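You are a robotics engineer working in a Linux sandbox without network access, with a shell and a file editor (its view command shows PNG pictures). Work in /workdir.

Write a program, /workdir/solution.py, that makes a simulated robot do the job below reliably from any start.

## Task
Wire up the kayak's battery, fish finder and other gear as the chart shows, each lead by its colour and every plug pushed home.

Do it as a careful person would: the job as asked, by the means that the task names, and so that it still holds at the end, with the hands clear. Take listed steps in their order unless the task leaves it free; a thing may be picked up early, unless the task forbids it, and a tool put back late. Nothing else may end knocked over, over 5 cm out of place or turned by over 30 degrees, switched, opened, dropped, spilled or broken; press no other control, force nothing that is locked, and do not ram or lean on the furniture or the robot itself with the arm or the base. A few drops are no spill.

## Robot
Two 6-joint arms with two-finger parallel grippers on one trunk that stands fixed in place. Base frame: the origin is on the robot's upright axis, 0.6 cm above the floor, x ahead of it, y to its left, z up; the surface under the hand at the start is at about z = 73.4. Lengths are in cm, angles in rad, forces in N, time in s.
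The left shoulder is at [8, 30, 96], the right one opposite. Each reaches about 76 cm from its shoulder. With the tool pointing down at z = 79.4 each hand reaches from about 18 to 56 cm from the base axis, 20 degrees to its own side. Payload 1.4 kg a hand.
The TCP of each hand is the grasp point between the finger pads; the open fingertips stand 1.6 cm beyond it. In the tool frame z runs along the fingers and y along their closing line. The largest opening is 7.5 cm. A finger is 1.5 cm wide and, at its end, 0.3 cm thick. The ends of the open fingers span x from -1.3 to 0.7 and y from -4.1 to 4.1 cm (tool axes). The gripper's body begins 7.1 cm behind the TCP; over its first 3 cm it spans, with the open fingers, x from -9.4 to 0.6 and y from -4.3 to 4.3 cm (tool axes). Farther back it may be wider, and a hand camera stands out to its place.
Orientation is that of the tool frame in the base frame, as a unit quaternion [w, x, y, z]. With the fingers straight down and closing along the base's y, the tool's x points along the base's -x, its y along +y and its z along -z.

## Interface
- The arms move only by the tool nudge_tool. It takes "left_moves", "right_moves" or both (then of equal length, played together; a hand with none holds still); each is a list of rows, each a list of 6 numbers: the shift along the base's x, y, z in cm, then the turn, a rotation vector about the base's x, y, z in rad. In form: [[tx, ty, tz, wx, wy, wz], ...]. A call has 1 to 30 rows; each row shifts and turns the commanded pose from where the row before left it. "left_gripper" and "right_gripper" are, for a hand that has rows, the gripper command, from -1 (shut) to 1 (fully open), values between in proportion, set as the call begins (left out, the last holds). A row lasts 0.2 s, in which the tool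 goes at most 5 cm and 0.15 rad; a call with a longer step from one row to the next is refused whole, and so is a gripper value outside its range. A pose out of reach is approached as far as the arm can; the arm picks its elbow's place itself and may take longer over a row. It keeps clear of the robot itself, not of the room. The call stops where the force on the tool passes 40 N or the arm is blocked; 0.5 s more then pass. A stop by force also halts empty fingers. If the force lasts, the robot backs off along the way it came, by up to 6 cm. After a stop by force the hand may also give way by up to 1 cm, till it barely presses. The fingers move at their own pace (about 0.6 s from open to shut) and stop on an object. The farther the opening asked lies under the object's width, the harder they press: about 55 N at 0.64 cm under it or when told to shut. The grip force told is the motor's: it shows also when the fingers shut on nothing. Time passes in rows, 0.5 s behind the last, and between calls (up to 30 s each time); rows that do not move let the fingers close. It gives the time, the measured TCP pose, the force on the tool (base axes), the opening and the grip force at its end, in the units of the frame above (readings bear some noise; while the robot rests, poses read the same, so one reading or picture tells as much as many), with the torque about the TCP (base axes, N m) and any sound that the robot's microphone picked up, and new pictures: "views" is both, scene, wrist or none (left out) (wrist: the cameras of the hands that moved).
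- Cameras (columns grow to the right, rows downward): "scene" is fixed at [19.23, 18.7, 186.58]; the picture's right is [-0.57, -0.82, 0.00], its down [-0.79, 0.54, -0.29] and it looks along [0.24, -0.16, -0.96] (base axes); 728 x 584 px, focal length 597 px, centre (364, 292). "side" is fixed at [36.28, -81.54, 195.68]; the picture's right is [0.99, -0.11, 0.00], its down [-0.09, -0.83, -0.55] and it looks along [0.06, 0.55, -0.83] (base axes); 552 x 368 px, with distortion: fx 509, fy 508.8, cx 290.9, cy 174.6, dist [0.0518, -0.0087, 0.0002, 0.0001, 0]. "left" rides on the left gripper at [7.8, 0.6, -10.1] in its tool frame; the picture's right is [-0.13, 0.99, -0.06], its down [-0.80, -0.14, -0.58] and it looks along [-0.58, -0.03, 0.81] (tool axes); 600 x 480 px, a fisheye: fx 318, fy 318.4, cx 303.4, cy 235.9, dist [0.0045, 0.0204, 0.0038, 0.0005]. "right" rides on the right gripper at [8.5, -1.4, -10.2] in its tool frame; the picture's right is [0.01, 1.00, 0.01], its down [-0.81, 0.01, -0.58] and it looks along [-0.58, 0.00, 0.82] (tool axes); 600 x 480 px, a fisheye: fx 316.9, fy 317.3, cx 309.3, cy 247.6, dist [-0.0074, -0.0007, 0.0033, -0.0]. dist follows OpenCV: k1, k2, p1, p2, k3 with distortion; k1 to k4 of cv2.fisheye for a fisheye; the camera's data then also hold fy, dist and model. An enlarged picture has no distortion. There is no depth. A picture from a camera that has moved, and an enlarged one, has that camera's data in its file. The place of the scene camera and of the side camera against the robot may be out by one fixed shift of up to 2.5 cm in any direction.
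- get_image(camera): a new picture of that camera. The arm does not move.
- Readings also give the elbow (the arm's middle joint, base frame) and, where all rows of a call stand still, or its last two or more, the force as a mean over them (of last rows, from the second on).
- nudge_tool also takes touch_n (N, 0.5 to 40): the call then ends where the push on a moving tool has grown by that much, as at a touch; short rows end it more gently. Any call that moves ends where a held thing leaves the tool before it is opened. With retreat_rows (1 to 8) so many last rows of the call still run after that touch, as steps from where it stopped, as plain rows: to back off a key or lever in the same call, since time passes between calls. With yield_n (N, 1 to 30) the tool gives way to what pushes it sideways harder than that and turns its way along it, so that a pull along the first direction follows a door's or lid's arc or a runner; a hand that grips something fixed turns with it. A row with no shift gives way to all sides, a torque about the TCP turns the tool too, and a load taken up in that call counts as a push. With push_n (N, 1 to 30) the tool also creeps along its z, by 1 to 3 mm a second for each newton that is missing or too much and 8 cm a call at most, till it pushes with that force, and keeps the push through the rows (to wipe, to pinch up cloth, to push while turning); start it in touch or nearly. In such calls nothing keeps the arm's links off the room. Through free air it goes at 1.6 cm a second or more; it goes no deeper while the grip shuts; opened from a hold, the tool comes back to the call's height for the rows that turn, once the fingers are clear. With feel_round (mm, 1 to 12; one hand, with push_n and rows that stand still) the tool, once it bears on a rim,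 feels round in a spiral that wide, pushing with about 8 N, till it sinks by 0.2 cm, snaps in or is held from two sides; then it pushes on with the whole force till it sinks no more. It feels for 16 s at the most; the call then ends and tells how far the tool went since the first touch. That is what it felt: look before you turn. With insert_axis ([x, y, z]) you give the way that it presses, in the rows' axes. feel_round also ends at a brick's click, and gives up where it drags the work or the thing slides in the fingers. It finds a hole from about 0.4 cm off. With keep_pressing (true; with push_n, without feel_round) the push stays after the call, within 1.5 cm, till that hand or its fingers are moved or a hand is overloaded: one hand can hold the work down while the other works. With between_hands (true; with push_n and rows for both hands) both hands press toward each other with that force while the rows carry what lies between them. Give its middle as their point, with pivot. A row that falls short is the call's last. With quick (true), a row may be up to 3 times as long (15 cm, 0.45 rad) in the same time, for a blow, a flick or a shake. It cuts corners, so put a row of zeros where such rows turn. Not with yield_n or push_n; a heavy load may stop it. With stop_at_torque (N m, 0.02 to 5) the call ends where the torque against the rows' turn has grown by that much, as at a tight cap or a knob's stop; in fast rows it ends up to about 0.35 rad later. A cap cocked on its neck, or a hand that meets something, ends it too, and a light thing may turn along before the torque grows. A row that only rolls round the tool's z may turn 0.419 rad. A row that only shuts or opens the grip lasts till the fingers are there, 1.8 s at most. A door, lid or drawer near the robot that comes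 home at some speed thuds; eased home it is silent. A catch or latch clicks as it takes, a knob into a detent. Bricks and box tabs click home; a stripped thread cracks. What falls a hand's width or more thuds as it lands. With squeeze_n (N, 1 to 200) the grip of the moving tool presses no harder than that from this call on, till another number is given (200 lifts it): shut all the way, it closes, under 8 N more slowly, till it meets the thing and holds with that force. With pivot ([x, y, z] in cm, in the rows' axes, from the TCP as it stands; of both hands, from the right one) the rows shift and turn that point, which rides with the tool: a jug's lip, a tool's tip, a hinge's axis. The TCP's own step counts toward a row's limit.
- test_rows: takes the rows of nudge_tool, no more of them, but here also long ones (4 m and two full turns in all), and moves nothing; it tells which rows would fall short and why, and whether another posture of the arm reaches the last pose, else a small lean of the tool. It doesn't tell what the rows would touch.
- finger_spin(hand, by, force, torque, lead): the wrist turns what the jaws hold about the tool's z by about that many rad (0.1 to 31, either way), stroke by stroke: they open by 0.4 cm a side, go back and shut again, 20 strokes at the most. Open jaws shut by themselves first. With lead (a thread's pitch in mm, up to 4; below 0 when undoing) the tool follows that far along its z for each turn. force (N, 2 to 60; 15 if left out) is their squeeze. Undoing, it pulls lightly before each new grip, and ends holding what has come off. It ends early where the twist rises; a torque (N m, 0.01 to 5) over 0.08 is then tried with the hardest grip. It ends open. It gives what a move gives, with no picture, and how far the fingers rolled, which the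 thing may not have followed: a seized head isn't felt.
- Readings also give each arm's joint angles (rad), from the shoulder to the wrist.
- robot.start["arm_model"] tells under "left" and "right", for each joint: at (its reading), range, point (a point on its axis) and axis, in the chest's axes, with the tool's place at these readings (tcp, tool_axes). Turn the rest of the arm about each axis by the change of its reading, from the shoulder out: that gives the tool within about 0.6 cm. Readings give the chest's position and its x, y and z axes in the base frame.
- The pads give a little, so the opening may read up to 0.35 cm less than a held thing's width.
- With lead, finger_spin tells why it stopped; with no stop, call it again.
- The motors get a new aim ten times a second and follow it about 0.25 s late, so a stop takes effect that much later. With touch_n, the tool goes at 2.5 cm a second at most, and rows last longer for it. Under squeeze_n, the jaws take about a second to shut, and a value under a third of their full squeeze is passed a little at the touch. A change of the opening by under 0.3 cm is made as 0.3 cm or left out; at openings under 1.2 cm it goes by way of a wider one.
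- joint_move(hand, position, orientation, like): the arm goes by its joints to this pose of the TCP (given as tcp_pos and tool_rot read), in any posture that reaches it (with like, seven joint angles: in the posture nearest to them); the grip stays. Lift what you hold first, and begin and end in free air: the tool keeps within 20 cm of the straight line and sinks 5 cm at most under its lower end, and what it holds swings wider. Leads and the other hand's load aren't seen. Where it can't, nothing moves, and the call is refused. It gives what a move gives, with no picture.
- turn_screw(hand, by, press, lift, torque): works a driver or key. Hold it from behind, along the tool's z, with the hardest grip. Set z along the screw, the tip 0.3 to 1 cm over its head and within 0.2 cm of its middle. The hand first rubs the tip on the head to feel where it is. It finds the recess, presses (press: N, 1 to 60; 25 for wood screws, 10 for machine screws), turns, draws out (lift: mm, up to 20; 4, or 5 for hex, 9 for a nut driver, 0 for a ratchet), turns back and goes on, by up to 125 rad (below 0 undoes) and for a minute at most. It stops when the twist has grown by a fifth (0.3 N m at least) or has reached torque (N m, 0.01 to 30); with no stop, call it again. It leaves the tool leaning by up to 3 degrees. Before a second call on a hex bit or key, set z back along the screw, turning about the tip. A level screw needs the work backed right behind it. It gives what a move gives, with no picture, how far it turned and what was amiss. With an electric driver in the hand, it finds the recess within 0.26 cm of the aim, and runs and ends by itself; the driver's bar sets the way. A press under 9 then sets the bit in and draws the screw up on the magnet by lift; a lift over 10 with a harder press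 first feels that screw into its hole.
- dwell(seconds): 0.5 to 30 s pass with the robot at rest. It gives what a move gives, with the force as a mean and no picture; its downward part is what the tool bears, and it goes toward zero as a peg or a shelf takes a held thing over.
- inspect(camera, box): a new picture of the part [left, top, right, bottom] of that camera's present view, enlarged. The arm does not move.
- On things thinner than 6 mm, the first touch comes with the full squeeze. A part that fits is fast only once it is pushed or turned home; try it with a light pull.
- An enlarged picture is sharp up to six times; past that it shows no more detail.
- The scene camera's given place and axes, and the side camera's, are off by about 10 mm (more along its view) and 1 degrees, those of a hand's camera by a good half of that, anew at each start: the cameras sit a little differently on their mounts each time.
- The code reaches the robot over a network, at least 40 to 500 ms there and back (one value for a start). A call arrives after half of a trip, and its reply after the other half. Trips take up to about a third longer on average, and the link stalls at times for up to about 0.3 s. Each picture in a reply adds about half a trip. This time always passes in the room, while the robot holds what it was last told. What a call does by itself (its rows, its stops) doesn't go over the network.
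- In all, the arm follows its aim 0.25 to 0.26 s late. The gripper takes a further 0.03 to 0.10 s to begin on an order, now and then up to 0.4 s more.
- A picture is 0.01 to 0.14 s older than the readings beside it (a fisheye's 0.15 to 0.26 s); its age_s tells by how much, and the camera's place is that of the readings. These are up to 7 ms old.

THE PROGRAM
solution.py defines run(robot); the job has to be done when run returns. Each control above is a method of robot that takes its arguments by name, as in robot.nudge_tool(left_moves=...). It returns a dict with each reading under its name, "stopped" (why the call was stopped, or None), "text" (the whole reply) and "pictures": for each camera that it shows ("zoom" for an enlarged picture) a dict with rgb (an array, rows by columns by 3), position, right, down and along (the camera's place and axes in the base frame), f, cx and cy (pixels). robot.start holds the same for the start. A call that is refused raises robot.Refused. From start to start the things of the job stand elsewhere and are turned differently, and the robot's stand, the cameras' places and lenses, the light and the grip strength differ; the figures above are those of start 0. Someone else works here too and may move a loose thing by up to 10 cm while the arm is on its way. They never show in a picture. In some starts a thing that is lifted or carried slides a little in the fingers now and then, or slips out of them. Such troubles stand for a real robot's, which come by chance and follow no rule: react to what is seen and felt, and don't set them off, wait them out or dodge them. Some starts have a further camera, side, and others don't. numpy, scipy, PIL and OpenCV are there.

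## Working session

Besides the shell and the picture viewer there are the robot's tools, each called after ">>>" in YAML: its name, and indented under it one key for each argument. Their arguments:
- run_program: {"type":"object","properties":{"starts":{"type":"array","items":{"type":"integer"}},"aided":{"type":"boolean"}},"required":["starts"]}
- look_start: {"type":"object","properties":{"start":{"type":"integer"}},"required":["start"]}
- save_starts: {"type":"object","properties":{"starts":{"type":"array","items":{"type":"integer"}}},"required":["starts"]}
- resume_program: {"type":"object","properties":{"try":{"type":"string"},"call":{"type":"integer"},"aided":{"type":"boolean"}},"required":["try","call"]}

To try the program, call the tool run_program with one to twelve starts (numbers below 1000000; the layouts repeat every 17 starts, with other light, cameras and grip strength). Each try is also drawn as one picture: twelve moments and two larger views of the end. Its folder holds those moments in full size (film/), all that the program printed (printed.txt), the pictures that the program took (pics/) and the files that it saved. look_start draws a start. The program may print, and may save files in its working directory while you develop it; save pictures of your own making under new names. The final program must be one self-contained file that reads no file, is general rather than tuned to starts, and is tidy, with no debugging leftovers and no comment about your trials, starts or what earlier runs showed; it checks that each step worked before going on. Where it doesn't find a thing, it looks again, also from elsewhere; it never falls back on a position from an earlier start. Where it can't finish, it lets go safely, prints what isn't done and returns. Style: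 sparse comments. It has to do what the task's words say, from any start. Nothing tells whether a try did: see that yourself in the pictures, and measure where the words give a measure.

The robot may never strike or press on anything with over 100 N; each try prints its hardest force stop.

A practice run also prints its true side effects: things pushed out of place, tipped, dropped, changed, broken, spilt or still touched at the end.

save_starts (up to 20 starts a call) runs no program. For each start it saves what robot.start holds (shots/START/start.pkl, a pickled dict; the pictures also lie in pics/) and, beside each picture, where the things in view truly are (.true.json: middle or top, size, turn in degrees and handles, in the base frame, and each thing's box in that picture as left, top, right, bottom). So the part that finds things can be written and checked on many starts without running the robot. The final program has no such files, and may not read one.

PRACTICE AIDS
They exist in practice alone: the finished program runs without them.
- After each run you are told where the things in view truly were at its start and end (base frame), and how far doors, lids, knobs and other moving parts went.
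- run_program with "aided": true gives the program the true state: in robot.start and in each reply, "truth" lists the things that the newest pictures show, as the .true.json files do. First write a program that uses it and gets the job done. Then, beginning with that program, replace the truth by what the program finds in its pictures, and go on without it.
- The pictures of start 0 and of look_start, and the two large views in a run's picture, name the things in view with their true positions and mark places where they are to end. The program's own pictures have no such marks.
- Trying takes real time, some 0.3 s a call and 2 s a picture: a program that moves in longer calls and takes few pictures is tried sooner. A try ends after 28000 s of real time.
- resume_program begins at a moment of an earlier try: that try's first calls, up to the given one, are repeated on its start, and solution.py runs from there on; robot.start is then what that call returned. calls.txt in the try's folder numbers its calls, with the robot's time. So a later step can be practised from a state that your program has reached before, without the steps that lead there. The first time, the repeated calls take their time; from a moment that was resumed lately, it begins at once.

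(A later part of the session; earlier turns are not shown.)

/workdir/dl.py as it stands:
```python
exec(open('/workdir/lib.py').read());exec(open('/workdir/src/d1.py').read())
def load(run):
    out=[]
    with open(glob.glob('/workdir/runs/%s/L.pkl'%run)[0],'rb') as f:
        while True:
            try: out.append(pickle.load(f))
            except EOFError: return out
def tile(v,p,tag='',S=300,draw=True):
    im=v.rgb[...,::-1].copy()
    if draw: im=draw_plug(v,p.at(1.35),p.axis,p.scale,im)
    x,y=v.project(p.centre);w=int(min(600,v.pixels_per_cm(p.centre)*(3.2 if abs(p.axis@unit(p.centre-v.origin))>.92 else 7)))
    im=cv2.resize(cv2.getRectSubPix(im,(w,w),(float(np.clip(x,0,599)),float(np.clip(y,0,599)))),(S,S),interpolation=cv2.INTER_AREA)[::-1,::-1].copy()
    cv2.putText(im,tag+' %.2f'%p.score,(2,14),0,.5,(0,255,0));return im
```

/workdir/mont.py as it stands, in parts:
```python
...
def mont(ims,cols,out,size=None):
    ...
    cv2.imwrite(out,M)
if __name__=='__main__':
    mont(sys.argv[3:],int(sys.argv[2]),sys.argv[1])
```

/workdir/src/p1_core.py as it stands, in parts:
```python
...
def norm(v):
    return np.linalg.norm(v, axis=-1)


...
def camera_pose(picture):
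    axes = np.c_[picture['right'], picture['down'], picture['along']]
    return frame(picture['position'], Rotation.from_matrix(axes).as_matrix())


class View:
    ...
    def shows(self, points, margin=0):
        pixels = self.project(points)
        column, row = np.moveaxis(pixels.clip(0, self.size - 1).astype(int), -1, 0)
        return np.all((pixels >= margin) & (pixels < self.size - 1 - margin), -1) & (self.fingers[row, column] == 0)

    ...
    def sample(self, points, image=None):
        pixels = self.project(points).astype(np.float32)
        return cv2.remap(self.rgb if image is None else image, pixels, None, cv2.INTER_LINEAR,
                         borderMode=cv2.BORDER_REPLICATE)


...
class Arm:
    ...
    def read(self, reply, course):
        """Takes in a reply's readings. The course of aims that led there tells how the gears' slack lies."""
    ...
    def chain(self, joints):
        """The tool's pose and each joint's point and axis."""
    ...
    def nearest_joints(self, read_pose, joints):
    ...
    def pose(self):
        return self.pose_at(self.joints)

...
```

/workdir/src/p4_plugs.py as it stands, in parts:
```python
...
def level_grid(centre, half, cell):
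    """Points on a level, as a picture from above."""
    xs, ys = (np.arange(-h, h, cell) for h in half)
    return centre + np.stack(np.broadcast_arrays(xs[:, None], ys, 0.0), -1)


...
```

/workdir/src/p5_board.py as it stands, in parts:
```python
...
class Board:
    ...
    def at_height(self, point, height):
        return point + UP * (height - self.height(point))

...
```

```bash
cd /workdir && for s in 40 41; do echo == $s; grep -E "^push|line_up" runs/021_start$s/printed.txt | sed -E 's/^ring (.*) held (\[[^]]*\]) \[([0-9]+)\] line_up (.) .* s[0-9.]+ ([a-z ]+ [A-Z]+) .*/\3 \4 \5 ring \1 h\2/; s/ +/ /g; s/0\./\./g; s/heard: //' | paste - - | cut -c1-260; done
```

```text
== 40
40 R battery SOLAR ring [-. .02] .6 h[ .08 -.05]	push tilt0 roll0 [.09 .08 .06] 3N:.11,-.08,.02 9N:.15,-.14,.01 12N:.46,-.17,-.04 15N:.60,-.25,-.03 18N:.99,-.26,-.03 snap -1N:1.12,-.25,.01 HOME
70 R stern light LIGHT ring [-.01 -.05] 1.0 h[.08 .03]	push tilt-0 roll0 [-.08 -.05 -.08] 3N:-.05,-.02,-.10 9N:.07,.05,-.08 12N:.21,.08,-.10 15N:.26,.10,-.11 18N:.26,.09,-.10 22N:.28,.14,-.13 -1N:.47,.22,-.03 MISS
85 R stern light LIGHT ring [.01 .11] .8 h[. .07]	push tilt-0 roll0 [-.11 -.02 -.07] 3N:-.03,.05,-.10 9N:.05,.07,-.09 12N:.16,.07,-.07 16N:.17,.10,-.09 19N:.24,.09,-.13 21N:.65,.10,-.12 snap -1N:.86,.22,-.01 HOME
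126 L transducer SONAR ring [-.14 . ] .7 h[.1 .03]	push tilt0 roll0 [-.03 .06 -.04] 2N:.48,.02,.37 8N:.48,.02,.31 12N:.46,-.01,.25 15N:.44,-.01,.21 18N:.42,.00,.16 21N:.41,-.00,.16 -1N:.28,.03,.03 MISS
141 L transducer SONAR ring [.1 .02] .9 h[ . -.]	push tilt0 roll0 [ .01 .05 -.03] 2N:.45,.02,.29 9N:.43,-.01,.14 13N:.41,-.01,.10 16N:.40,-.01,.02 19N:.38,-.01,.01 22N:.34,-.03,-.00 1N:.41,-.02,-.03 MISS
156 L transducer SONAR ring [.01 .06] .9 h[ . -.03]	push tilt0 roll0 [ .23 -.09 .21] 2N:.46,-.07,.38 9N:.46,-.08,.28 13N:.43,-.09,.23 16N:.42,-.08,.18 19N:.40,-.07,.15 22N:.36,-.07,.10 -0N:.40,-.04,.26 MISS
189 L fish finder SONAR ring [.01 .04] .9 h[.1 .03]	push tilt0 roll0 [.19 .02 .08] 3N:.19,-.01,.06 8N:.32,-.12,.01 12N:.35,-.14,-.01 15N:.43,-.14,-.07 19N:.40,-.14,-.10 22N:.45,-.10,-.15 -1N:.63,.06,.18 MISS
push tilt0 roll30 [ .39 .21 -.27] 3N:.34,.21,-.33 9N:.28,-.02,-.44 13N:.24,-.04,-.51 16N:.27,-.07,-.55 19N:.32,-.13,-.55 22N:.34,-.14,-.57 24N:.66,-.39,-.26 27N:.74,-.42,-.31 snap -2N:1.03,-.16,.20 HOME	238 L battery FINDER ring [-.16 .13] 1.0 h[ .1 -.01]
push tilt0 roll0 [-.09 .03 -.02] 3N:.04,-.03,-.09 8N:.24,-.09,-.08 12N:.38,-.09,-.14 15N:.46,-.13,-.15 17N:.87,-.12,-.12 snap 1N:.93,.09,.02 HOME	268 L transducer SONAR ring [-.04 -.06] .6 h[ .1 -.13]
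push tilt0 roll0 [ . -.06 .05] 2N:.44,-.11,.43 8N:.43,-.11,.35 12N:.42,-.11,.28 15N:.42,-.11,.25 18N:.40,-.11,.19 21N:.35,-.11,.19 -1N:.42,-.05,-.06 MISS	283 L transducer SONAR ring [ .02 -.02] .8 h[ . -.]
push tilt0 roll0 [ .03 -.03 .07] 3N:.42,-.07,.34 9N:.62,-.05,.15 13N:.74,-.05,.10 16N:.81,-.05,.08 19N:1.09,-.03,.05 snap -1N:1.24,-.03,.26 HOME	312 R solar panel SOLAR ring [-.03 .03] 1.0 h[.1 .1]
push tilt-0 roll0 [-.01 .12 . ] 3N:-.02,.02,.01 9N:.05,-.06,-.01 13N:.18,-.08,-.02 15N:.45,-.10,-.03 18N:.83,-.16,.04 snap -1N:.97,-.17,.11 HOME	358 R fish finder POWER ring [-.04 . ] .6 h[.08 .04]
push tilt-0 roll0 [-.03 .07 .06] 2N:.37,-.16,.13 7N:.79,-.18,.08 12N:1.26,-.24,.03 snap -0N:1.40,-.23,.07 HOME	403 R battery LIGHT ring [.01 .03] .9 h[ .08 -.11]
push tilt0 roll0 [-.12 -.07 .01] 3N:.17,-.02,.11 9N:.30,-.13,.10 12N:.63,-.19,.08 15N:.95,-.23,.06 snap -1N:1.09,-.22,.12 HOME	492 R livewell pump PUMP ring [-.06 .04] 1.0 h[ .1 -.02]
push tilt-0 roll0 [ .02 -.09 .04] 3N:.02,.04,.02 9N:.03,.06,.03 13N:.10,.10,.04 15N:.28,.05,.00 18N:.34,.03,-.04 22N:.60,.06,.10 -1N:.76,.09,.20 MISS	push tilt0 roll30 [.56 . .18] 3N:.51,-.07,.14 9N:.53,-.06,.11 13N:.50,-.03,.08 16N:.60,-.07,.06 snap -1N:.71,.
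560 R battery PUMP ring [-.01 .04] .9 h[ .1 -.03]	push tilt-0 roll0 [-. . .02] 2N:.37,.07,.33 8N:.38,-.04,.29 13N:.35,-.06,.24 16N:.34,-.13,.24 19N:.32,-.16,.23 22N:.31,-.22,.20 -0N:.37,-.23,.00 MISS
576 R battery PUMP ring [-.05 .03] .6 h[ . -.03]	push tilt0 roll0 [-.16 -. -.07] 2N:.39,.02,.32 8N:.38,-.06,.23 13N:.34,-.14,.15 16N:.33,-.14,.18 19N:.32,-.25,.14 22N:.33,-.28,.14 -0N:.42,-.17,.20 MISS
592 R battery PUMP ring [.02 .02] .6 h[. .]	push tilt0 roll0 [ .06 -.1 -.07] 3N:.37,-.12,.16 9N:.35,-.18,.07 13N:.35,-.22,.07 16N:.32,-.29,.03 19N:.31,-.32,.04 22N:.32,-.39,-.00 0N:.41,-.08,-.12 MISS
== 41
48 L fish finder SONAR ring [ .01 -.02] .9 h[.1 .01]	push tilt-0 roll0 [-.07 -.04 -.12] 3N:.16,.12,-.03 8N:.32,.19,-.09 13N:.35,.24,-.12 16N:.42,.27,-.09 19N:.47,.30,-.13 22N:.50,.38,-.14 -1N:.61,.30,-.07 MISS
63 L fish finder SONAR ring [.06 .06] .6 h[-.02 -.03]	push tilt-0 roll0 [-.01 .01 -.02] 3N:.16,.05,.11 10N:.26,.11,.01 13N:.29,.19,-.05 16N:.34,.21,-.04 19N:.41,.24,-.07 22N:.49,.25,-.07 -0N:.61,.10,.04 MISS
78 L fish finder SONAR ring [-.01 -.02] .8 h[ .02 -.13]	push tilt-0 roll0 [-.02 .07 .04] 3N:.15,.04,.14 9N:.12,.12,.10 13N:.11,.18,.07 16N:.10,.23,.06 19N:.09,.28,.03 22N:.08,.31,.03 -0N:.17,.26,-.10 MISS
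147 R battery SOLAR ring [ .14 -.03] .8 h[.08 .08]	push tilt4 roll-0 [-.06 .12 -.02] 3N:.30,.07,.18 8N:.46,-.05,-.04 12N:.57,-.09,-.08 15N:.70,-.11,-.12 18N:.75,-.16,-.18 21N:.97,-.20,-.14 snap -0N:1.13,-.26,.09 HOME
178 R solar panel SOLAR ring [ .08 -.02] 1.0 h[.08 .03]	push tilt0 roll0 [-.01 .02 -.07] 2N:.23,.03,.03 8N:.27,-.04,-.03 12N:.48,-.09,-.09 15N:.64,-.12,-.12 18N:.72,-.12,-.16 21N:.71,-.15,-.21 -1N:.84,-.08,.07 MISS
193 R solar panel SOLAR ring [.03 .02] .9 h[ . -.06]	push tilt-0 roll0 [-.03 .03 -.02] 2N:.31,-.02,.24 8N:.30,-.03,.16 12N:.28,-.08,.13 15N:.26,-.09,.06 18N:.25,-.13,.07 22N:.25,-.14,-.00 -1N:.39,-.24,.19 MISS
208 R solar panel SOLAR ring [. .01] 1.0 h[ . -.12]	push tilt0 roll0 [ . -. .08] 3N:.30,.02,.25 9N:.29,-.02,.18 13N:.27,-.03,.08 16N:.28,-.04,.04 19N:.25,-.10,-.01 23N:.23,-.11,-.02 1N:.36,-.16,-.08 MISS
239 R solar panel SOLAR ring [-.26 -.03] 1.0 h[ .06 -.08]	push tilt0 roll0 [.05 .02 .14] 3N:.06,-.03,.10 9N:.11,.07,.02 12N:.36,.07,.05 15N:.52,.07,-.02 18N:.52,.05,-.05 21N:.87,.03,-.10 snap -1N:1.05,-.08,.14 HOME
312 R battery PUMP ring [ .16 -. ] .6 h[.08 .03]	push tilt4 roll-0 [-.06 . -.12] 2N:.25,.00,-.05 8N:.50,-.04,-.10 12N:.66,-.09,-.17 15N:.69,-.14,-.19 18N:.72,-.18,-.25 21N:.74,-.21,-.28 0N:.86,-.22,-.01 MISS
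328 R battery PUMP ring [-.02 -. ] .4 ring [-.07 .02] 1.0 h[ . -.06]	push tilt2 roll-0 [-.05 .09 .08] 3N:.31,.00,.27 8N:.33,-.08,.19 13N:.32,-.12,.14 16N:.30,-.16,.11 19N:.29,-.19,.06 22N:.29,-.22,.00 -0N:.36,-.22,.15 MISS
347 R battery PUMP ring [ .06 -.02] .4 ring [-.05 .01] 1.0 h[. .06]	push tilt4 roll-0 [ .08 -.02 .04] 3N:.28,.06,.20 8N:.33,-.01,.11 12N:.32,-.03,.07 15N:.30,-.08,.03 19N:.29,-.12,.00 22N:.28,-.13,-.05 -0N:.48,-.29,.01 MISS
384 R livewell pump PUMP ring [ .04 -. ] .6 h[ .06 -.27]	push tilt-0 roll0 [ .16 -.02 .02] 3N:.33,.02,.16 9N:.31,.02,.12 12N:.30,.02,.05 16N:.28,.02,.04 19N:.25,.01,-.01 22N:.25,.04,-.03 -0N:.26,.08,.14 MISS
399 R livewell pump PUMP ring [-.03 -.01] .5 h[ .02 -.03]	push tilt-0 roll0 [-.03 -.02 . ] 2N:.33,-.03,.30 8N:.28,-.06,.23 13N:.26,-.06,.11 16N:.28,-.04,.14 19N:.26,-.07,.07 22N:.23,-.05,.05 -0N:.32,.01,.25 MISS
414 R livewell pump PUMP ring [-.01 -.04] .5 h[. .03]	push tilt-0 roll0 [ .02 -. .05] 2N:.30,-.01,.30 8N:.32,.01,.22 12N:.31,-.00,.19 15N:.31,.02,.13 18N:.30,.02,.10 21N:.27,.01,.06 -1N:.14,.04,.03 MISS
450 R livewell pump PUMP ring [-.01 .04] .5 h[ .06 -.02]	push tilt0 roll0 [-.06 -. -.05] 3N:-.02,-.01,-.06 8N:.10,-.02,-.09 12N:.24,.02,-.12 15N:.60,.02,-.13 snap -0N:.69,.03,-.00 HOME
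494 L battery FINDER ring [-.02 .07] 1.0 h[.1 .02]	push tilt-0 roll0 [-.06 -.01 -.05] 3N:.17,.14,-.06 8N:.42,.29,-.09 12N:.52,.40,-.11 15N:.66,.46,-.12 18N:.72,.53,-.14 21N:1.08,.60,-.14 snap -0N:1.16,.32,-.05 HOME
525 L transducer SONAR ring [ .04 -.02] 1.0 h[.1 .04]	push tilt0 roll0 [-.09 -.04 .09] 3N:.20,-.02,.29 9N:.19,-.02,.22 13N:.17,.02,.17 16N:.13,.01,.17 19N:.13,.01,.20 23N:.09,.01,.15 0N:.21,-.01,.23 MISS
540 L transducer SONAR ring [.01 .06] 1.0 h[. .03]	push tilt-0 roll0 [-.1 .01 -.14] 3N:.21,.07,.14 9N:.20,.08,.12 12N:.50,.09,-.14 15N:.55,.07,-.15 19N:.53,.05,-.17 22N:.52,.05,-.17 -1N:.67,.03,-.10 MISS
555 L transducer SONAR ring [-.04 -.01] .8 h[. .]	push tilt-0 roll0 [-.12 -. -.02] 3N:.21,.01,.18 9N:.19,.05,.18 13N:.18,.06,.13 16N:.15,.02,.12 19N:.15,.04,.11 23N:.11,.04,.06 0N:.17,.03,.08 MISS
586 L fish finder POWER ring [.05 .04] 1.0 h[.1 .06]	push tilt0 roll0 [ .03 -.09 -.09] 3N:.16,.11,-.02 9N:.45,.19,-.07 12N:.55,.25,-.09 15N:.60,.28,-.13 19N:.62,.32,-.12 22N:.63,.37,-.13 -0N:.74,.11,.01 MISS
601 L fish finder POWER ring [-.06 .08] .6 h[ . -.03]	push tilt-0 roll0 [ .13 .07 -.01] 3N:.23,.09,.09 8N:.24,.18,.05 12N:.50,.27,.02 15N:.66,.38,.02 19N:.71,.39,-.02 21N:.84,.44,-.05 -1N:1.12,.27,.09 snap HOME
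631 L transducer SONAR ring [ .09 -.01] .8 h[.1 .01]	push tilt0 roll0 [-.24 .04 -.27] 3N:.26,.03,-.04 8N:.43,.03,-.09 12N:.52,.03,-.11 15N:.57,.03,-.12 19N:.54,.02,-.14 22N:.61,.02,-.15 -1N:.73,.03,-.04 MISS
646 L transducer SONAR ring [-.04 -.01] .8 h[ . -.03]	push tilt-0 roll0 [-.12 -.05 .02] 3N:.34,.00,.23 9N:.50,.03,.19 13N:.51,.03,.17 16N:.56,.04,.14 19N:.58,.04,.12 22N:.62,.03,.10 -1N:.80,.06,.25 MISS
661 L transducer SONAR ring [-.04 .03] .8 h[ . -.09]	push tilt-0 roll0 [-.03 .07 -.11] 2N:.24,.05,.12 8N:.23,.06,.11 12N:.19,.07,.06 15N:.18,.11,.06 18N:.18,.09,.03 22N:.16,.08,.02 -0N:-.02,.05,-.19 MISS
693 L fish finder SONAR ring [ .08 -.05] .7 h[.1 .04]	push tilt-0 roll0 [-.04 -.08 -.04] 3N:.15,.02,-.02 9N:.30,.09,-.06 13N:.29,.18,-.08 16N:.39,.18,-.07 19N:.41,.19,-.09 22N:.50,.22,-.11 -1N:.62,.17,-.02 MISS
708 L fish finder SONAR ring None ring [.01 .07] .5 h[ . -.01]	push tilt0 roll0 [-.11 -.05 -.2 ] 3N:.23,.04,.07 9N:.31,.11,.03 13N:.29,.13,.04 16N:.28,.18,.03 19N:.44,.22,.01 22N:.44,.22,-.00 -0N:.62,.23,.08 MISS
725 L fish finder SONAR ring [-.05 -.01] .4 ring [ .05 -.01] .6 h[. .]	push tilt0 roll0 [ .03 -.1 .11] 3N:.13,-.06,.14 9N:.09,.00,.14 13N:.09,.08,.12 16N:.07,.10,.07 19N:.06,.13,.06 22N:.03,.15,.05 0N:.01,.22,-.02 MISS
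771 R battery PUMP ring [ .07 -.02] .8 h[ .08 -.03]	push tilt-0 roll0 [.24 .03 .26] 2N:.32,-.02,.29 9N:.31,-.09,.20 13N:.30,-.14,.14 16N:.30,-.15,.12 19N:.29,-.22,.05 22N:.28,-.27,.02 -0N:.44,-.22,-.18 MISS
787 R battery PUMP ring [-.02 .02] .7 h[-.02 . ]	push tilt-0 roll0 [.06 .03 .04] 3N:.25,.01,.15 8N:.56,-.06,.06 11N:.68,-.09,.02 14N:.89,-.14,-.02 17N:1.18,-.15,-.05 snap -1N:1.29,-.17,.18 HOME
833 R stern light LIGHT ring [-.11 -.04] 1.0 h[ .06 -.05]	push tilt2 roll0 [ . -.07 . ] 3N:.10,-.01,-.07 8N:.24,.04,-.12 12N:.23,.06,-.15 15N:.38,.07,-.19 18N:.41,.09,-.20 21N:.44,.11,-.26 -1N:.57,.20,-.03 MISS
848 R stern light LIGHT ring [.05 .04] .8 h[. .03]	push tilt4 roll0 [-.06 -.08 .07] 3N:.13,-.07,.10 8N:.27,.00,-.04 12N:.40,.00,-.07 15N:.46,.03,-.08 18N:.49,.05,-.15 22N:.60,.07,-.14 -0N:.78,.23,.06 MISS
863 R stern light LIGHT ring [ . -.01] .8 h[ . -.12]	push tilt0 roll0 [ .02 -.1 -.08] 3N:.02,.02,-.22 9N:.09,.01,-.24 12N:.27,-.00,-.31 15N:.27,.03,-.34 18N:.30,.08,-.37 21N:.41,.08,-.40 -1N:.55,.19,-.15 MISS
895 R battery LIGHT ring [.11 .03] .5 ring [-.04 -.02] 1.0 h[ .06 -.13]	push tilt0 roll0 [.05 .01 .02] 2N:.29,-.09,.15 8N:.53,.00,.03 11N:.63,-.06,-.01 15N:.70,-.11,-.05 18N:.83,-.13,-.12 21N:1.17,-.15,-.18 snap -1N:1.34,-.17,.14 HOME
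930 R stern light LIGHT ring [.03 .01] 1.0 h[.1 .11]	push tilt-0 roll0 [-.09 -.07 -.04] 3N:.43,.08,.31 9N:.43,.04,.19 13N:.40,.10,.13 16N:.41,.12,.16 19N:.40,.12,.08 22N:.38,.15,.04 0N:.19,.25,-.41 MISS
945 R stern light LIGHT ring [-.04 -.01] 1.0 h[. .03]	push tilt0 roll0 [.09 . .11] 3N:.43,.04,.40 8N:.67,.06,.08 12N:.77,.07,.01 15N:.79,.09,-.02 19N:.83,.07,-.03 21N:1.23,.07,-.05 snap -1N:1.40,.27,.16 HOME
974 L transducer SONAR ring [.04 .01] 1.0 h[.1 .02]	push tilt-0 roll0 [-.09 -.03 -.04] 3N:.24,-.01,.18 9N:.21,-.00,.13 14N:.18,-.00,.12 17N:.17,.00,.07 20N:.14,.02,.05 23N:.13,.02,.04 1N:.23,-.02,.11 MISS
989 L transducer SONAR ring [-.03 -.02] 1.0 h[. .]	push tilt-0 roll0 [-.14 -.02 -.09] 3N:.22,.05,.20 9N:.20,.05,.16 13N:.19,.06,.12 16N:.17,.05,.11 20N:.14,.04,.11 23N:.13,.04,.09 0N:.23,.03,.14 MISS
1004 L transducer SONAR ring [ .01 -.01] 1.0 h[. .]	push tilt-0 roll0 [-.08 .08 .09] 2N:.25,.08,.27 9N:.23,.08,.23 13N:.22,.06,.20 16N:.19,.06,.19 19N:.15,.06,.19 23N:.16,.01,.15 0N:.27,-.01,-.12 MISS
```

```bash
cd /workdir
cat lib.py mont.py; cat > lk.py <<'E'
exec(open('dl.py').read())
def looks(run,calls,out,cols=2,size=(900,360)):
    ims=[]
    for r in load(run):
        if r[0]=='look' and any(0<r[1]-c<=6 for c in calls):
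            im=np.hstack([v.rgb[::-1,::-1,::-1] for v in r[2]]).copy();cv2.putText(im,'%s %d'%(run,r[1]),(5,20),0,.7,(0,255,0),2);ims.append(im)
    mont(ims,cols,out,size)
if __name__=='__main__': looks(sys.argv[1],[int(x) for x in sys.argv[2:]],'tmp/lk.png',1,(1200,480))
E
python3 lk.py 021_start39 434 463 479 && echo ok
```

```text
import glob as _g
for _f in sorted(_g.glob('/workdir/src/p[0-9]*.py'))+['/workdir/src/dev_base.py']: exec(compile(open(_f).read(),_f,'exec'))
sys.path.insert(0,'/workdir')
from mont import mont
import sys,cv2,numpy as np
def mont(ims,cols,out,size=None):
    ims=[cv2.imread(i) if isinstance(i,str) else i for i in ims]
    if size: ims=[cv2.resize(i,size,interpolation=cv2.INTER_AREA if size[0]<i.shape[1] else cv2.INTER_CUBIC) for i in ims]
    h=max(i.shape[0] for i in ims);w=max(i.shape[1] for i in ims)
    rows=(len(ims)+cols-1)//cols
    M=np.zeros((rows*h,cols*w,3),np.uint8)
    for k,i in enumerate(ims):
        if i.ndim==2: i=np.dstack([i]*3)
        M[k//cols*h:k//cols*h+i.shape[0],k%cols*w:k%cols*w+i.shape[1]]=i
    cv2.imwrite(out,M)
if __name__=='__main__':
    mont(sys.argv[3:],int(sys.argv[2]),sys.argv[1])
ok
```

View /workdir/tmp/lk.png

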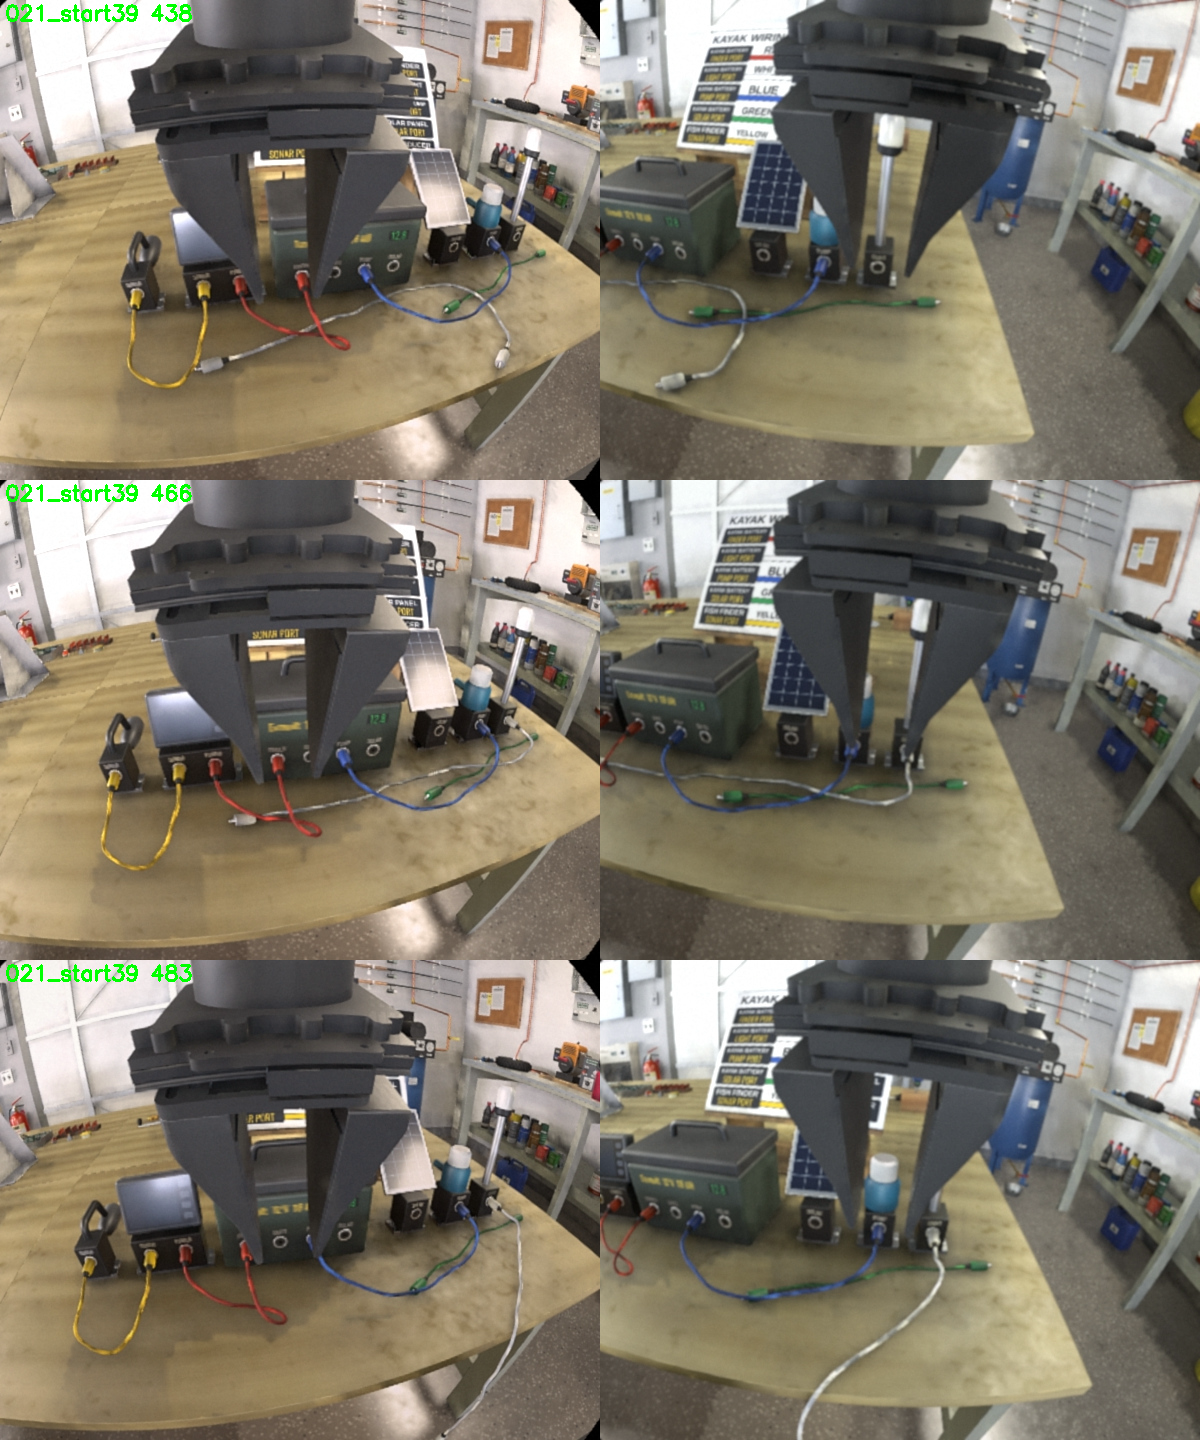

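```bash
cd /workdir && cat > lk.py <<'E'
exec(open('dl.py').read())
def top(views,board,S=7):
    c=board.at_height(board.middle*[1,0,1]-[11,0,0],0.5)
    g=level_grid(c,(19,62),1/S)[::-1,::-1].copy()
    d=[norm(g-v.origin)+999*~v.shows(g) for v in views]
    im=np.choose(np.argmin(d,0)[...,None],[v.sample(g) for v in views])[...,::-1].copy()
    return im,lambda p:np.int32((g[0,0]-p)[...,1::-1]*S)
def looks(items,out,cols=2):
    ims=[]
    for run,calls in items:
      for r in load(run):
        if r[0]=='look' and (not calls or any(0<r[1]-c<=4 for c in calls)):
            im,px=top(r[2],r[3]);cv2.putText(im,'%s %d'%(run,r[1]),(5,20),0,.6,(0,255,0),2);ims.append(im)
            for y in range(-50,51,10): cv2.putText(im,str(y),(int(px(np.array([0,y,0]))[0])-6,im.shape[0]-3),0,.35,(255,255,0))
            for x in range(20,61,10): cv2.putText(im,str(x),(0,int(px(np.array([x,0,0]))[1])+4),0,.35,(255,255,0))
    mont(ims,cols,out)
if __name__=='__main__': looks([(a.split(':')[0],[int(x) for x in a.split(':')[1].split(',') if x]) for a in sys.argv[1:]],'tmp/lk.png')
E
python3 lk.py 021_start40:419,457,524,612,629,650 021_start41:35,97,113,129,276,512 && echo ok; python3 lg.py 021_start34 021_start36 | cut -c1-200
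```

```text
ok
== 021_start34
27 R g(46,-13)y82 l48 bat.SOL h-0.06 r48 MISS 21N d0.84  # 57 force [([ 16.8, 4.3, -10.5])]  # 58 force [([ 9.1, 2. , -10. ])]  # 59 force [([ 11.8, 2. , -10.2])]
61 PRESS HOME 18N d0.79
75 R w(29,20)y79 l48 bat.LIG h0.19 r47 HOME 18N d1.26
106 L r(40,50)y101 l42 fis.POW h0.04 r42 t2 HOME 21N d1.10
137 SH g(45,-21)y-57 by ll15r0 ~(40,-2)>(39,3) t0 ! green lead cannot be taken there
143 SH r(48,11)y-37 by ll35r0 ~(42,16)>(33,31) t-45
160 L r(31,22)y-93 l42 bat.FIN h0.05 r41 t6 MISS 22N d0.59  # 188 force [([15. , -0.6, -9.9])]
192 PRESS HOME 22N d0.97
207 R w(41,-37)y-77 ! white plug cannot be taken as it lies
212 SH y(23,26)y-178? by ll15r0rev ~(29,26)>(33,32) t-90  # 221 force [([-3.1, 1. , 10.3])]  # 222 force [([-3.8, 1.2, 17.4])]  # 223 force [([-3.1, 0.1, 15.2])]
228 L y(32,43)y84 l42 tra.SON h0.01 r41 HOME 15N d0.93
255 SH y(50,21)y-18? by ll15r0 ~(39,28)>(36,44) t0 ! yellow lead is not where it was seen
260 SH y(46,22)y-27? by ll15r0rev ~(39,32)>(37,44) t-45
276 SH y(22,38)y-144? by ll15r0rev ~(27,41)>(33,36) t68  # 283 left hand out of reach, approached as far as the arm can: row 4 (row 4: the arm would meet the robot's body; short by 0.4 cm and 0.0 rad)
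284 SH y(22,38)y-152? by ll15r0rev ~(30,42)>(33,38) t68  # 294 force [([-3.7, -0.5, 9.9])]  # 295 force [([-3.2, -2. , 11.2])]
300 SH y(27,24)y-115 by ll15r0 >(33,19) t45
316 L y(33,20)y-98 l42 fis.SON h0.03 r42 t2 HOME 19N d0.97
344 SH w(41,-37)y-72 by rl15r0 ~(40,-33)>(38,-29) t0
360 R w(40,-33)y-63 r7 l48 ste.LIG h-0.03 r48 HOME 21N d0.92
389 R b(44,-38)y-91 l48 liv.PUM h0.02 r48 HOME 19N d0.70
417 SH b(42,6)y63 by rl15r0 ~(38,-4)>(38,-9) t68
434 R g(45,-21)y-58 l48 sol.SOL h-0.09 r49 HOME 18N d0.81
463 R b(33,3)y108 l48 bat.PUM h0.06 r47 s0.74 MISS 22N d0.46 ! blue plug has slipped in the fingers
501 SH b(41,6)y57 by rl15r0rev ~(39,-17)>(42,-33) t23
518 SH b(36,-10)y70 by rl15r0 ~(34,-21)>(37,-37) t0
534 SH b(22,-9)y108? by rl15r0rev ~(34,-26)>(52,-41) t68
550 SH b(29,-34)y163? by rl15r0rev ~(32,-35)>(38,-35) t-90
566 SH b(28,-31)y159? by rl15r0rev ~(32,-32)>(40,-18) t-68  # 577 force [([-2.4, 0.3, 9.3])]
582 SH b(28,-22)y149? by rl15r0rev ~(32,-26)>(41,-40) t-68
598 SH b(28,-31)y160? by rl15r0rev ~(34,-33)>(42,-18) t-68 DONE 9 cpu 121.765716553 real 1552.731380224228
== 021_start36
27 L y(39,46)y80 l48 tra.SON h0.02 r48 MISS 22N d0.63  # 55 force [([ 22.7, 0.9, -16.7])]
59 PRESS HOME 24N d1.11
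75 R b(38,-35)y-84 l48 liv.PUM h-0.06 r48 MISS 22N d0.28  # 102 force [([ 18.5, 1.4, -13. ])]
106 PRESS HOME 25N d1.32
122 R b(33,3)y88 l45 bat.PUM h-0.06 r45 HOME 14N d0.92
152 L r(44,6)y-60 l48 r12 bat.FIN h-0.03 r49 MISS 22N d0.42 bat.FIN h0.01 r48 MISS 22N d0.44 bat.FIN h0.03 r48 MISS 22N d0.44 ! red plug does not go into battery FINDER
218 SH y(38,10)y-66 by ll15r0rev ~(41,32)>(42,40) t-23  # 230 force [([ 6.6, 1.3, -14.2])]  # 231 force [([ 0.9, -10.4, -6.6])]
234 L r(37,28)y84 l48 fis.POW h-0.13 r50 MISS 21N d0.95  # 261 force [([ 26.2, -1.7, -21.1])]  # 262 force [([ 7.8, 0.6, -7.8])]  # 263 force [([10.2, 0. , -7.6])]
265 PRESS HOME 13N d0.48
277 L r(35,-5)y-78 l48 bat.FIN h-0.16 r48 HOME 21N d0.92
308 R w(45,-19)y-77 l42 r12 ste.LIG h-0.11 r42 t2 MISS 23N d0.46  # 338 force [([ 14.9, 0.6, -11. ])]
342 PRESS HOME 25N d0.68
358 SH y(36,13)y-77 by ll15r0 ~(35,19)>(34,27) t23
374 L y(33,19)y-67 l48 fis.SON h-0.01 r48 MISS 22N d0.68  # 401 force [([ 23.5, 0.5, -20.9])]  # 403 force [([ 7.1, 0.7, -7.7])]
405 PRESS HOME 24N d0.44
421 R w(34,16)y93 TROUBLE a pose is out of reach
429 Traceback (most recent call last):  File "solution.py", line 1744, in run  job.wire()  ~~~~~~~~^^  File "solution.py", line 1603, in wire  scene = self.look_out(aside)  File "solution.py", line 17
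```

View /workdir/tmp/lk.png

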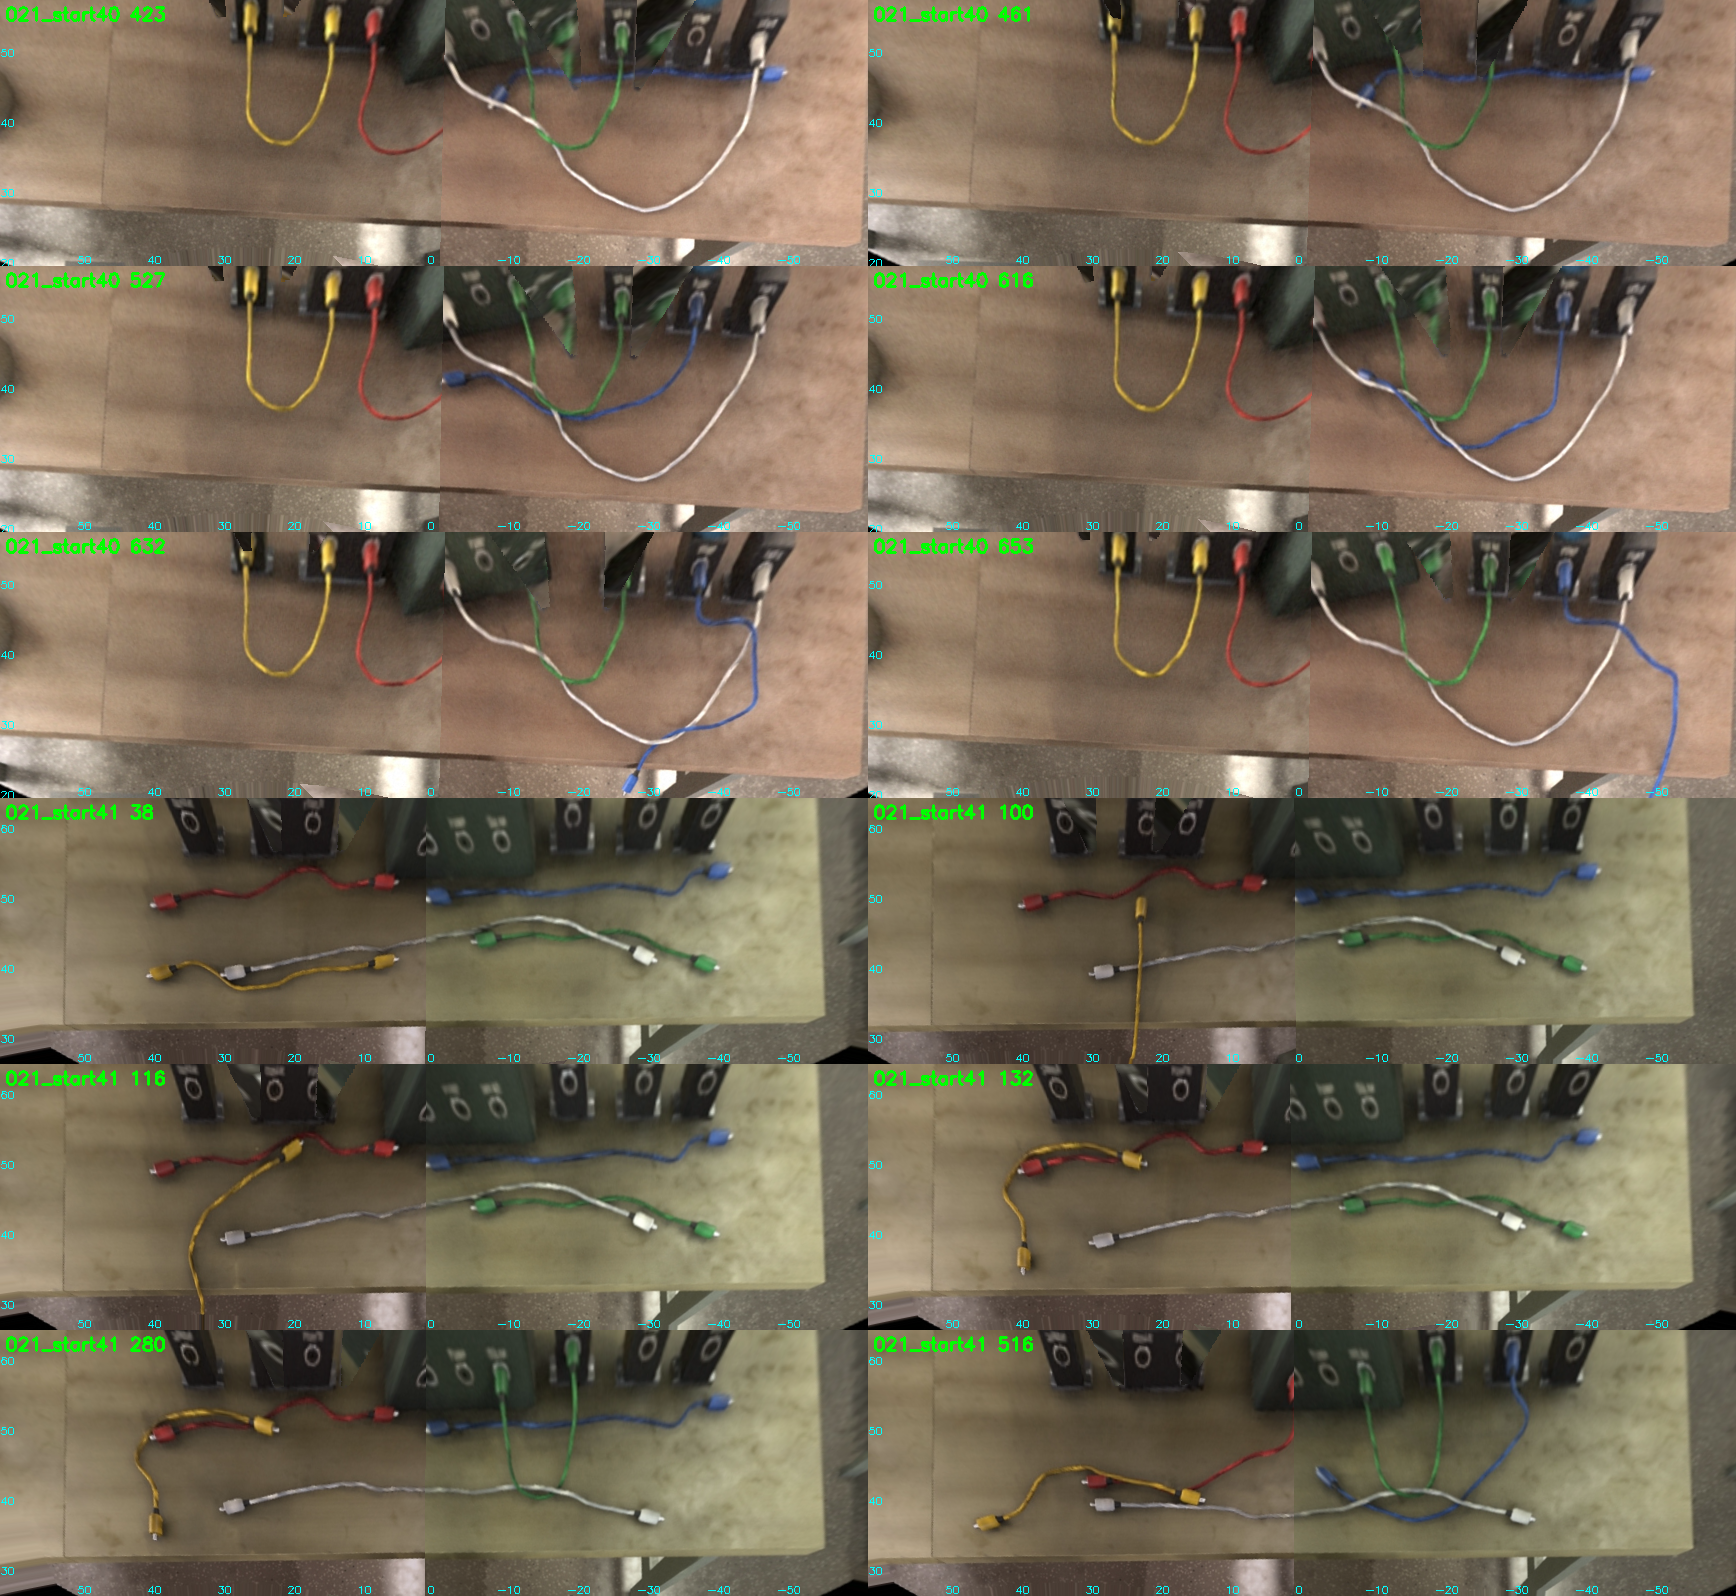

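```bash
cd /workdir
grep -A14 '^\[421\] LOOK' runs/021_start36/printed.txt | cut -c1-220; grep -A12 '^\[27\] LOOK' runs/021_start41/printed.txt | tail -6| cut -c1-220; tail -8 runs/021_start36/calls.txt | cut -c1-300; cat > tmp/a.py <<'E'
exec(open('dl.py').read())
for f in ['021_start36/S429.pkl','021_start41/S35.pkl']:
    D=pickle.load(open('runs/'+f,'rb'))
    for a in D['arms']: print(a.name,a.joints,a.aim,a.pose[:3,3])
print(a.limits)
E
python3 tmp/a.py
```

```text
[421] LOOK cpu58
seated [True, True, True, True, True, True, True]
   ends (w[33.2 15.  74.9] y91 r-1 s0.82 n79)
   ends (g[ 46.6 -43.1  74.9] y-81 r-1 s0.73 n43 g[ 46.9 -11.5  74.9] y85 r-1 s0.61 n43)
[424] examine R w[33.2 15.  74.9] y91 r-1 s0.82 -> ( w[33.5 15.5 74.9] y93 r0 s0.71 ) 
[427] take G(r l45 r0) w[33.5 15.5 74.9] y93 r0 s0.71 !!
TROUBLE a pose is out of reach
[429] LOOK cpu61
Traceback (most recent call last):
  File "solution.py", line 1744, in run
    job.wire()
    ~~~~~~~~^^
  File "solution.py", line 1603, in wire
    scene = self.look_out(aside)
  File "solution.py", line 1733, in look
[31] examine L y[39.3 38.5 73.2] y106 r-3 s0.76 -> ( y[39.3 38.7 73.1] y108 r-4 s0.87 ) 
[33] take G(l l48 r0) y[39.3 38.7 73.1] y108 r-4 s0.87 !!
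TROUBLE a pose is out of reach
[35] LOOK cpu13
seated []
   ends (r[49.3 38.1 73.3] y104 r-1 s0.78 n44 r[52.2  7.1 73.3] y-87 r0 s0.68 n44)
422 773.5 s nudge_tool
423 773.8 s get_image
424 774.1 s get_image
425 780.1 s nudge_tool
426 785.1 s nudge_tool
427 785.3 s inspect
428 789.8 s nudge_tool
429 790.0 s inspect
left [-0.68 -0.15  1.89  1.28  1.58 -0.02] [-0.68 -0.14  1.89  1.28  1.59 -0.01] [24.26 43.98 99.08]
right [ 0.95  1.45 -0.01  1.31  1.13 -0.6 ] [ 0.94  0.68  1.68  0.06  1.11 -0.55] [36.5  17.92 84.16]
left [0.06 0.66 1.78 0.97 2.31 1.98] [0.06 0.67 1.77 0.97 2.33 1.99] [39.77 37.31 79.46]
right [ 0.33 -0.26  2.07  0.98  1.73  0.34] [ 0.33 -0.26  2.07  0.97  1.73  0.34] [ 30.69 -21.94  97.51]
[[-2.58 -1.54  0.03 -1.54  0.03 -2.06]
 [ 3.02  2.06  3.05  1.54  3.11  2.06]]
```

```bash
cd /workdir && ls runs/021_start36/pics | tail -4; ls runs/021_start36/film | tail -5; python3 - <<'E'
import json,glob
from mont import mont
fs=sorted(glob.glob('/workdir/runs/021_start36/pics/*.json'))[-2:]
for f in fs: print(f,open(f).read()[:420].replace('\n','').replace(' ',''))
mont([f[:-4]+'png' for f in fs]+sorted(glob.glob('/workdir/runs/021_start36/film/*'))[-1:],3,'tmp/a.png',(480,420))
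E
```

```text
475_zoom.json
475_zoom.png
477_zoom.json
477_zoom.png
07_322s.png
08_404s.png
09_502s.png
10_688s.png
11_791s.png
/workdir/runs/021_start36/pics/475_zoom.json {"position":[27.91,7.17,92.67],"right":[-0.9126,0.3886,-0.127],"down":[0.1482,0.604,0.7831],"along":[0.381,0.6958,-0.6088],"f":807.1,"cx":167.1,"cy":618.2,"age_s":0.177}
/workdir/runs/021_start36/pics/477_zoom.json {"position":[37.93,7.34,88.87],"right":[-0.9842,-0.1768,-0.0098],"down":[-0.0666,0.3185,0.9456],"along":[-0.1641,0.9313,-0.3253],"f":776.2,"cx":17.9,"cy":835.3,"age_s":0.198}
```

View /workdir/tmp/a.png

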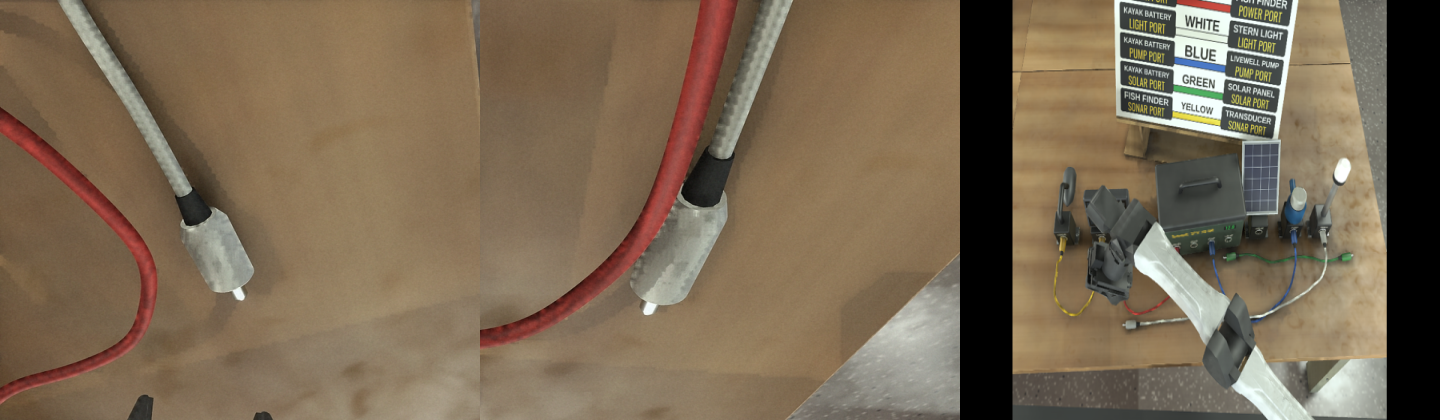

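```bash
cd /workdir && cat > tmp/a.py <<'E'
exec(open('dl.py').read())
import json
D=pickle.load(open('runs/021_start36/S429.pkl','rb'))
a=D['arms'][1]
for n in (475,477):
    P=camera_pose(json.load(open('runs/021_start36/pics/%d_zoom.json'%n)))@np.linalg.inv(a.mount)
    print(P[:3,3],P[:3,2],a.nearest_joints(P,a.aim),a.nearest_joints(P,a.joints))
for q in (a.aim,a.joints): print(a.chain(q)[0][:3,3],a.chain(q)[0][:3,2],a.chain(q)[1][:,:].round(0).tolist())
print(a.errors)
E
python3 tmp/a.py
```

```text
[32.39 16.51 85.04] [ 0.15  0.2  -0.97] [1.06 1.28 0.3  1.31 1.6  0.  ] [1.06 1.34 0.18 1.38 1.6  0.  ]
[35.3  19.32 84.99] [-0.15  0.52 -0.84] [ 0.95  1.21  0.48  1.06  1.13 -0.6 ] [ 0.95  1.45 -0.    1.31  1.13 -0.6 ]
[32.66 15.58 83.13] [-0.01  0.74 -0.68] [[6.0, -30.0, 92.0], [7.0, -28.0, 96.0], [17.0, -15.0, 117.0], [30.0, 2.0, 103.0], [34.0, 9.0, 100.0], [32.0, 9.0, 95.0]]
[35.19 19.41 84.98] [-0.15  0.52 -0.84] [[6.0, -30.0, 92.0], [7.0, -28.0, 96.0], [22.0, -7.0, 99.0], [36.0, 12.0, 108.0], [40.0, 17.0, 103.0], [37.0, 16.0, 98.0]]
[-0.04 -0.    0.01  0.01 -0.03 -0.01  0.43 -0.74 -0.01  0.01 -0.    0.  ]
```

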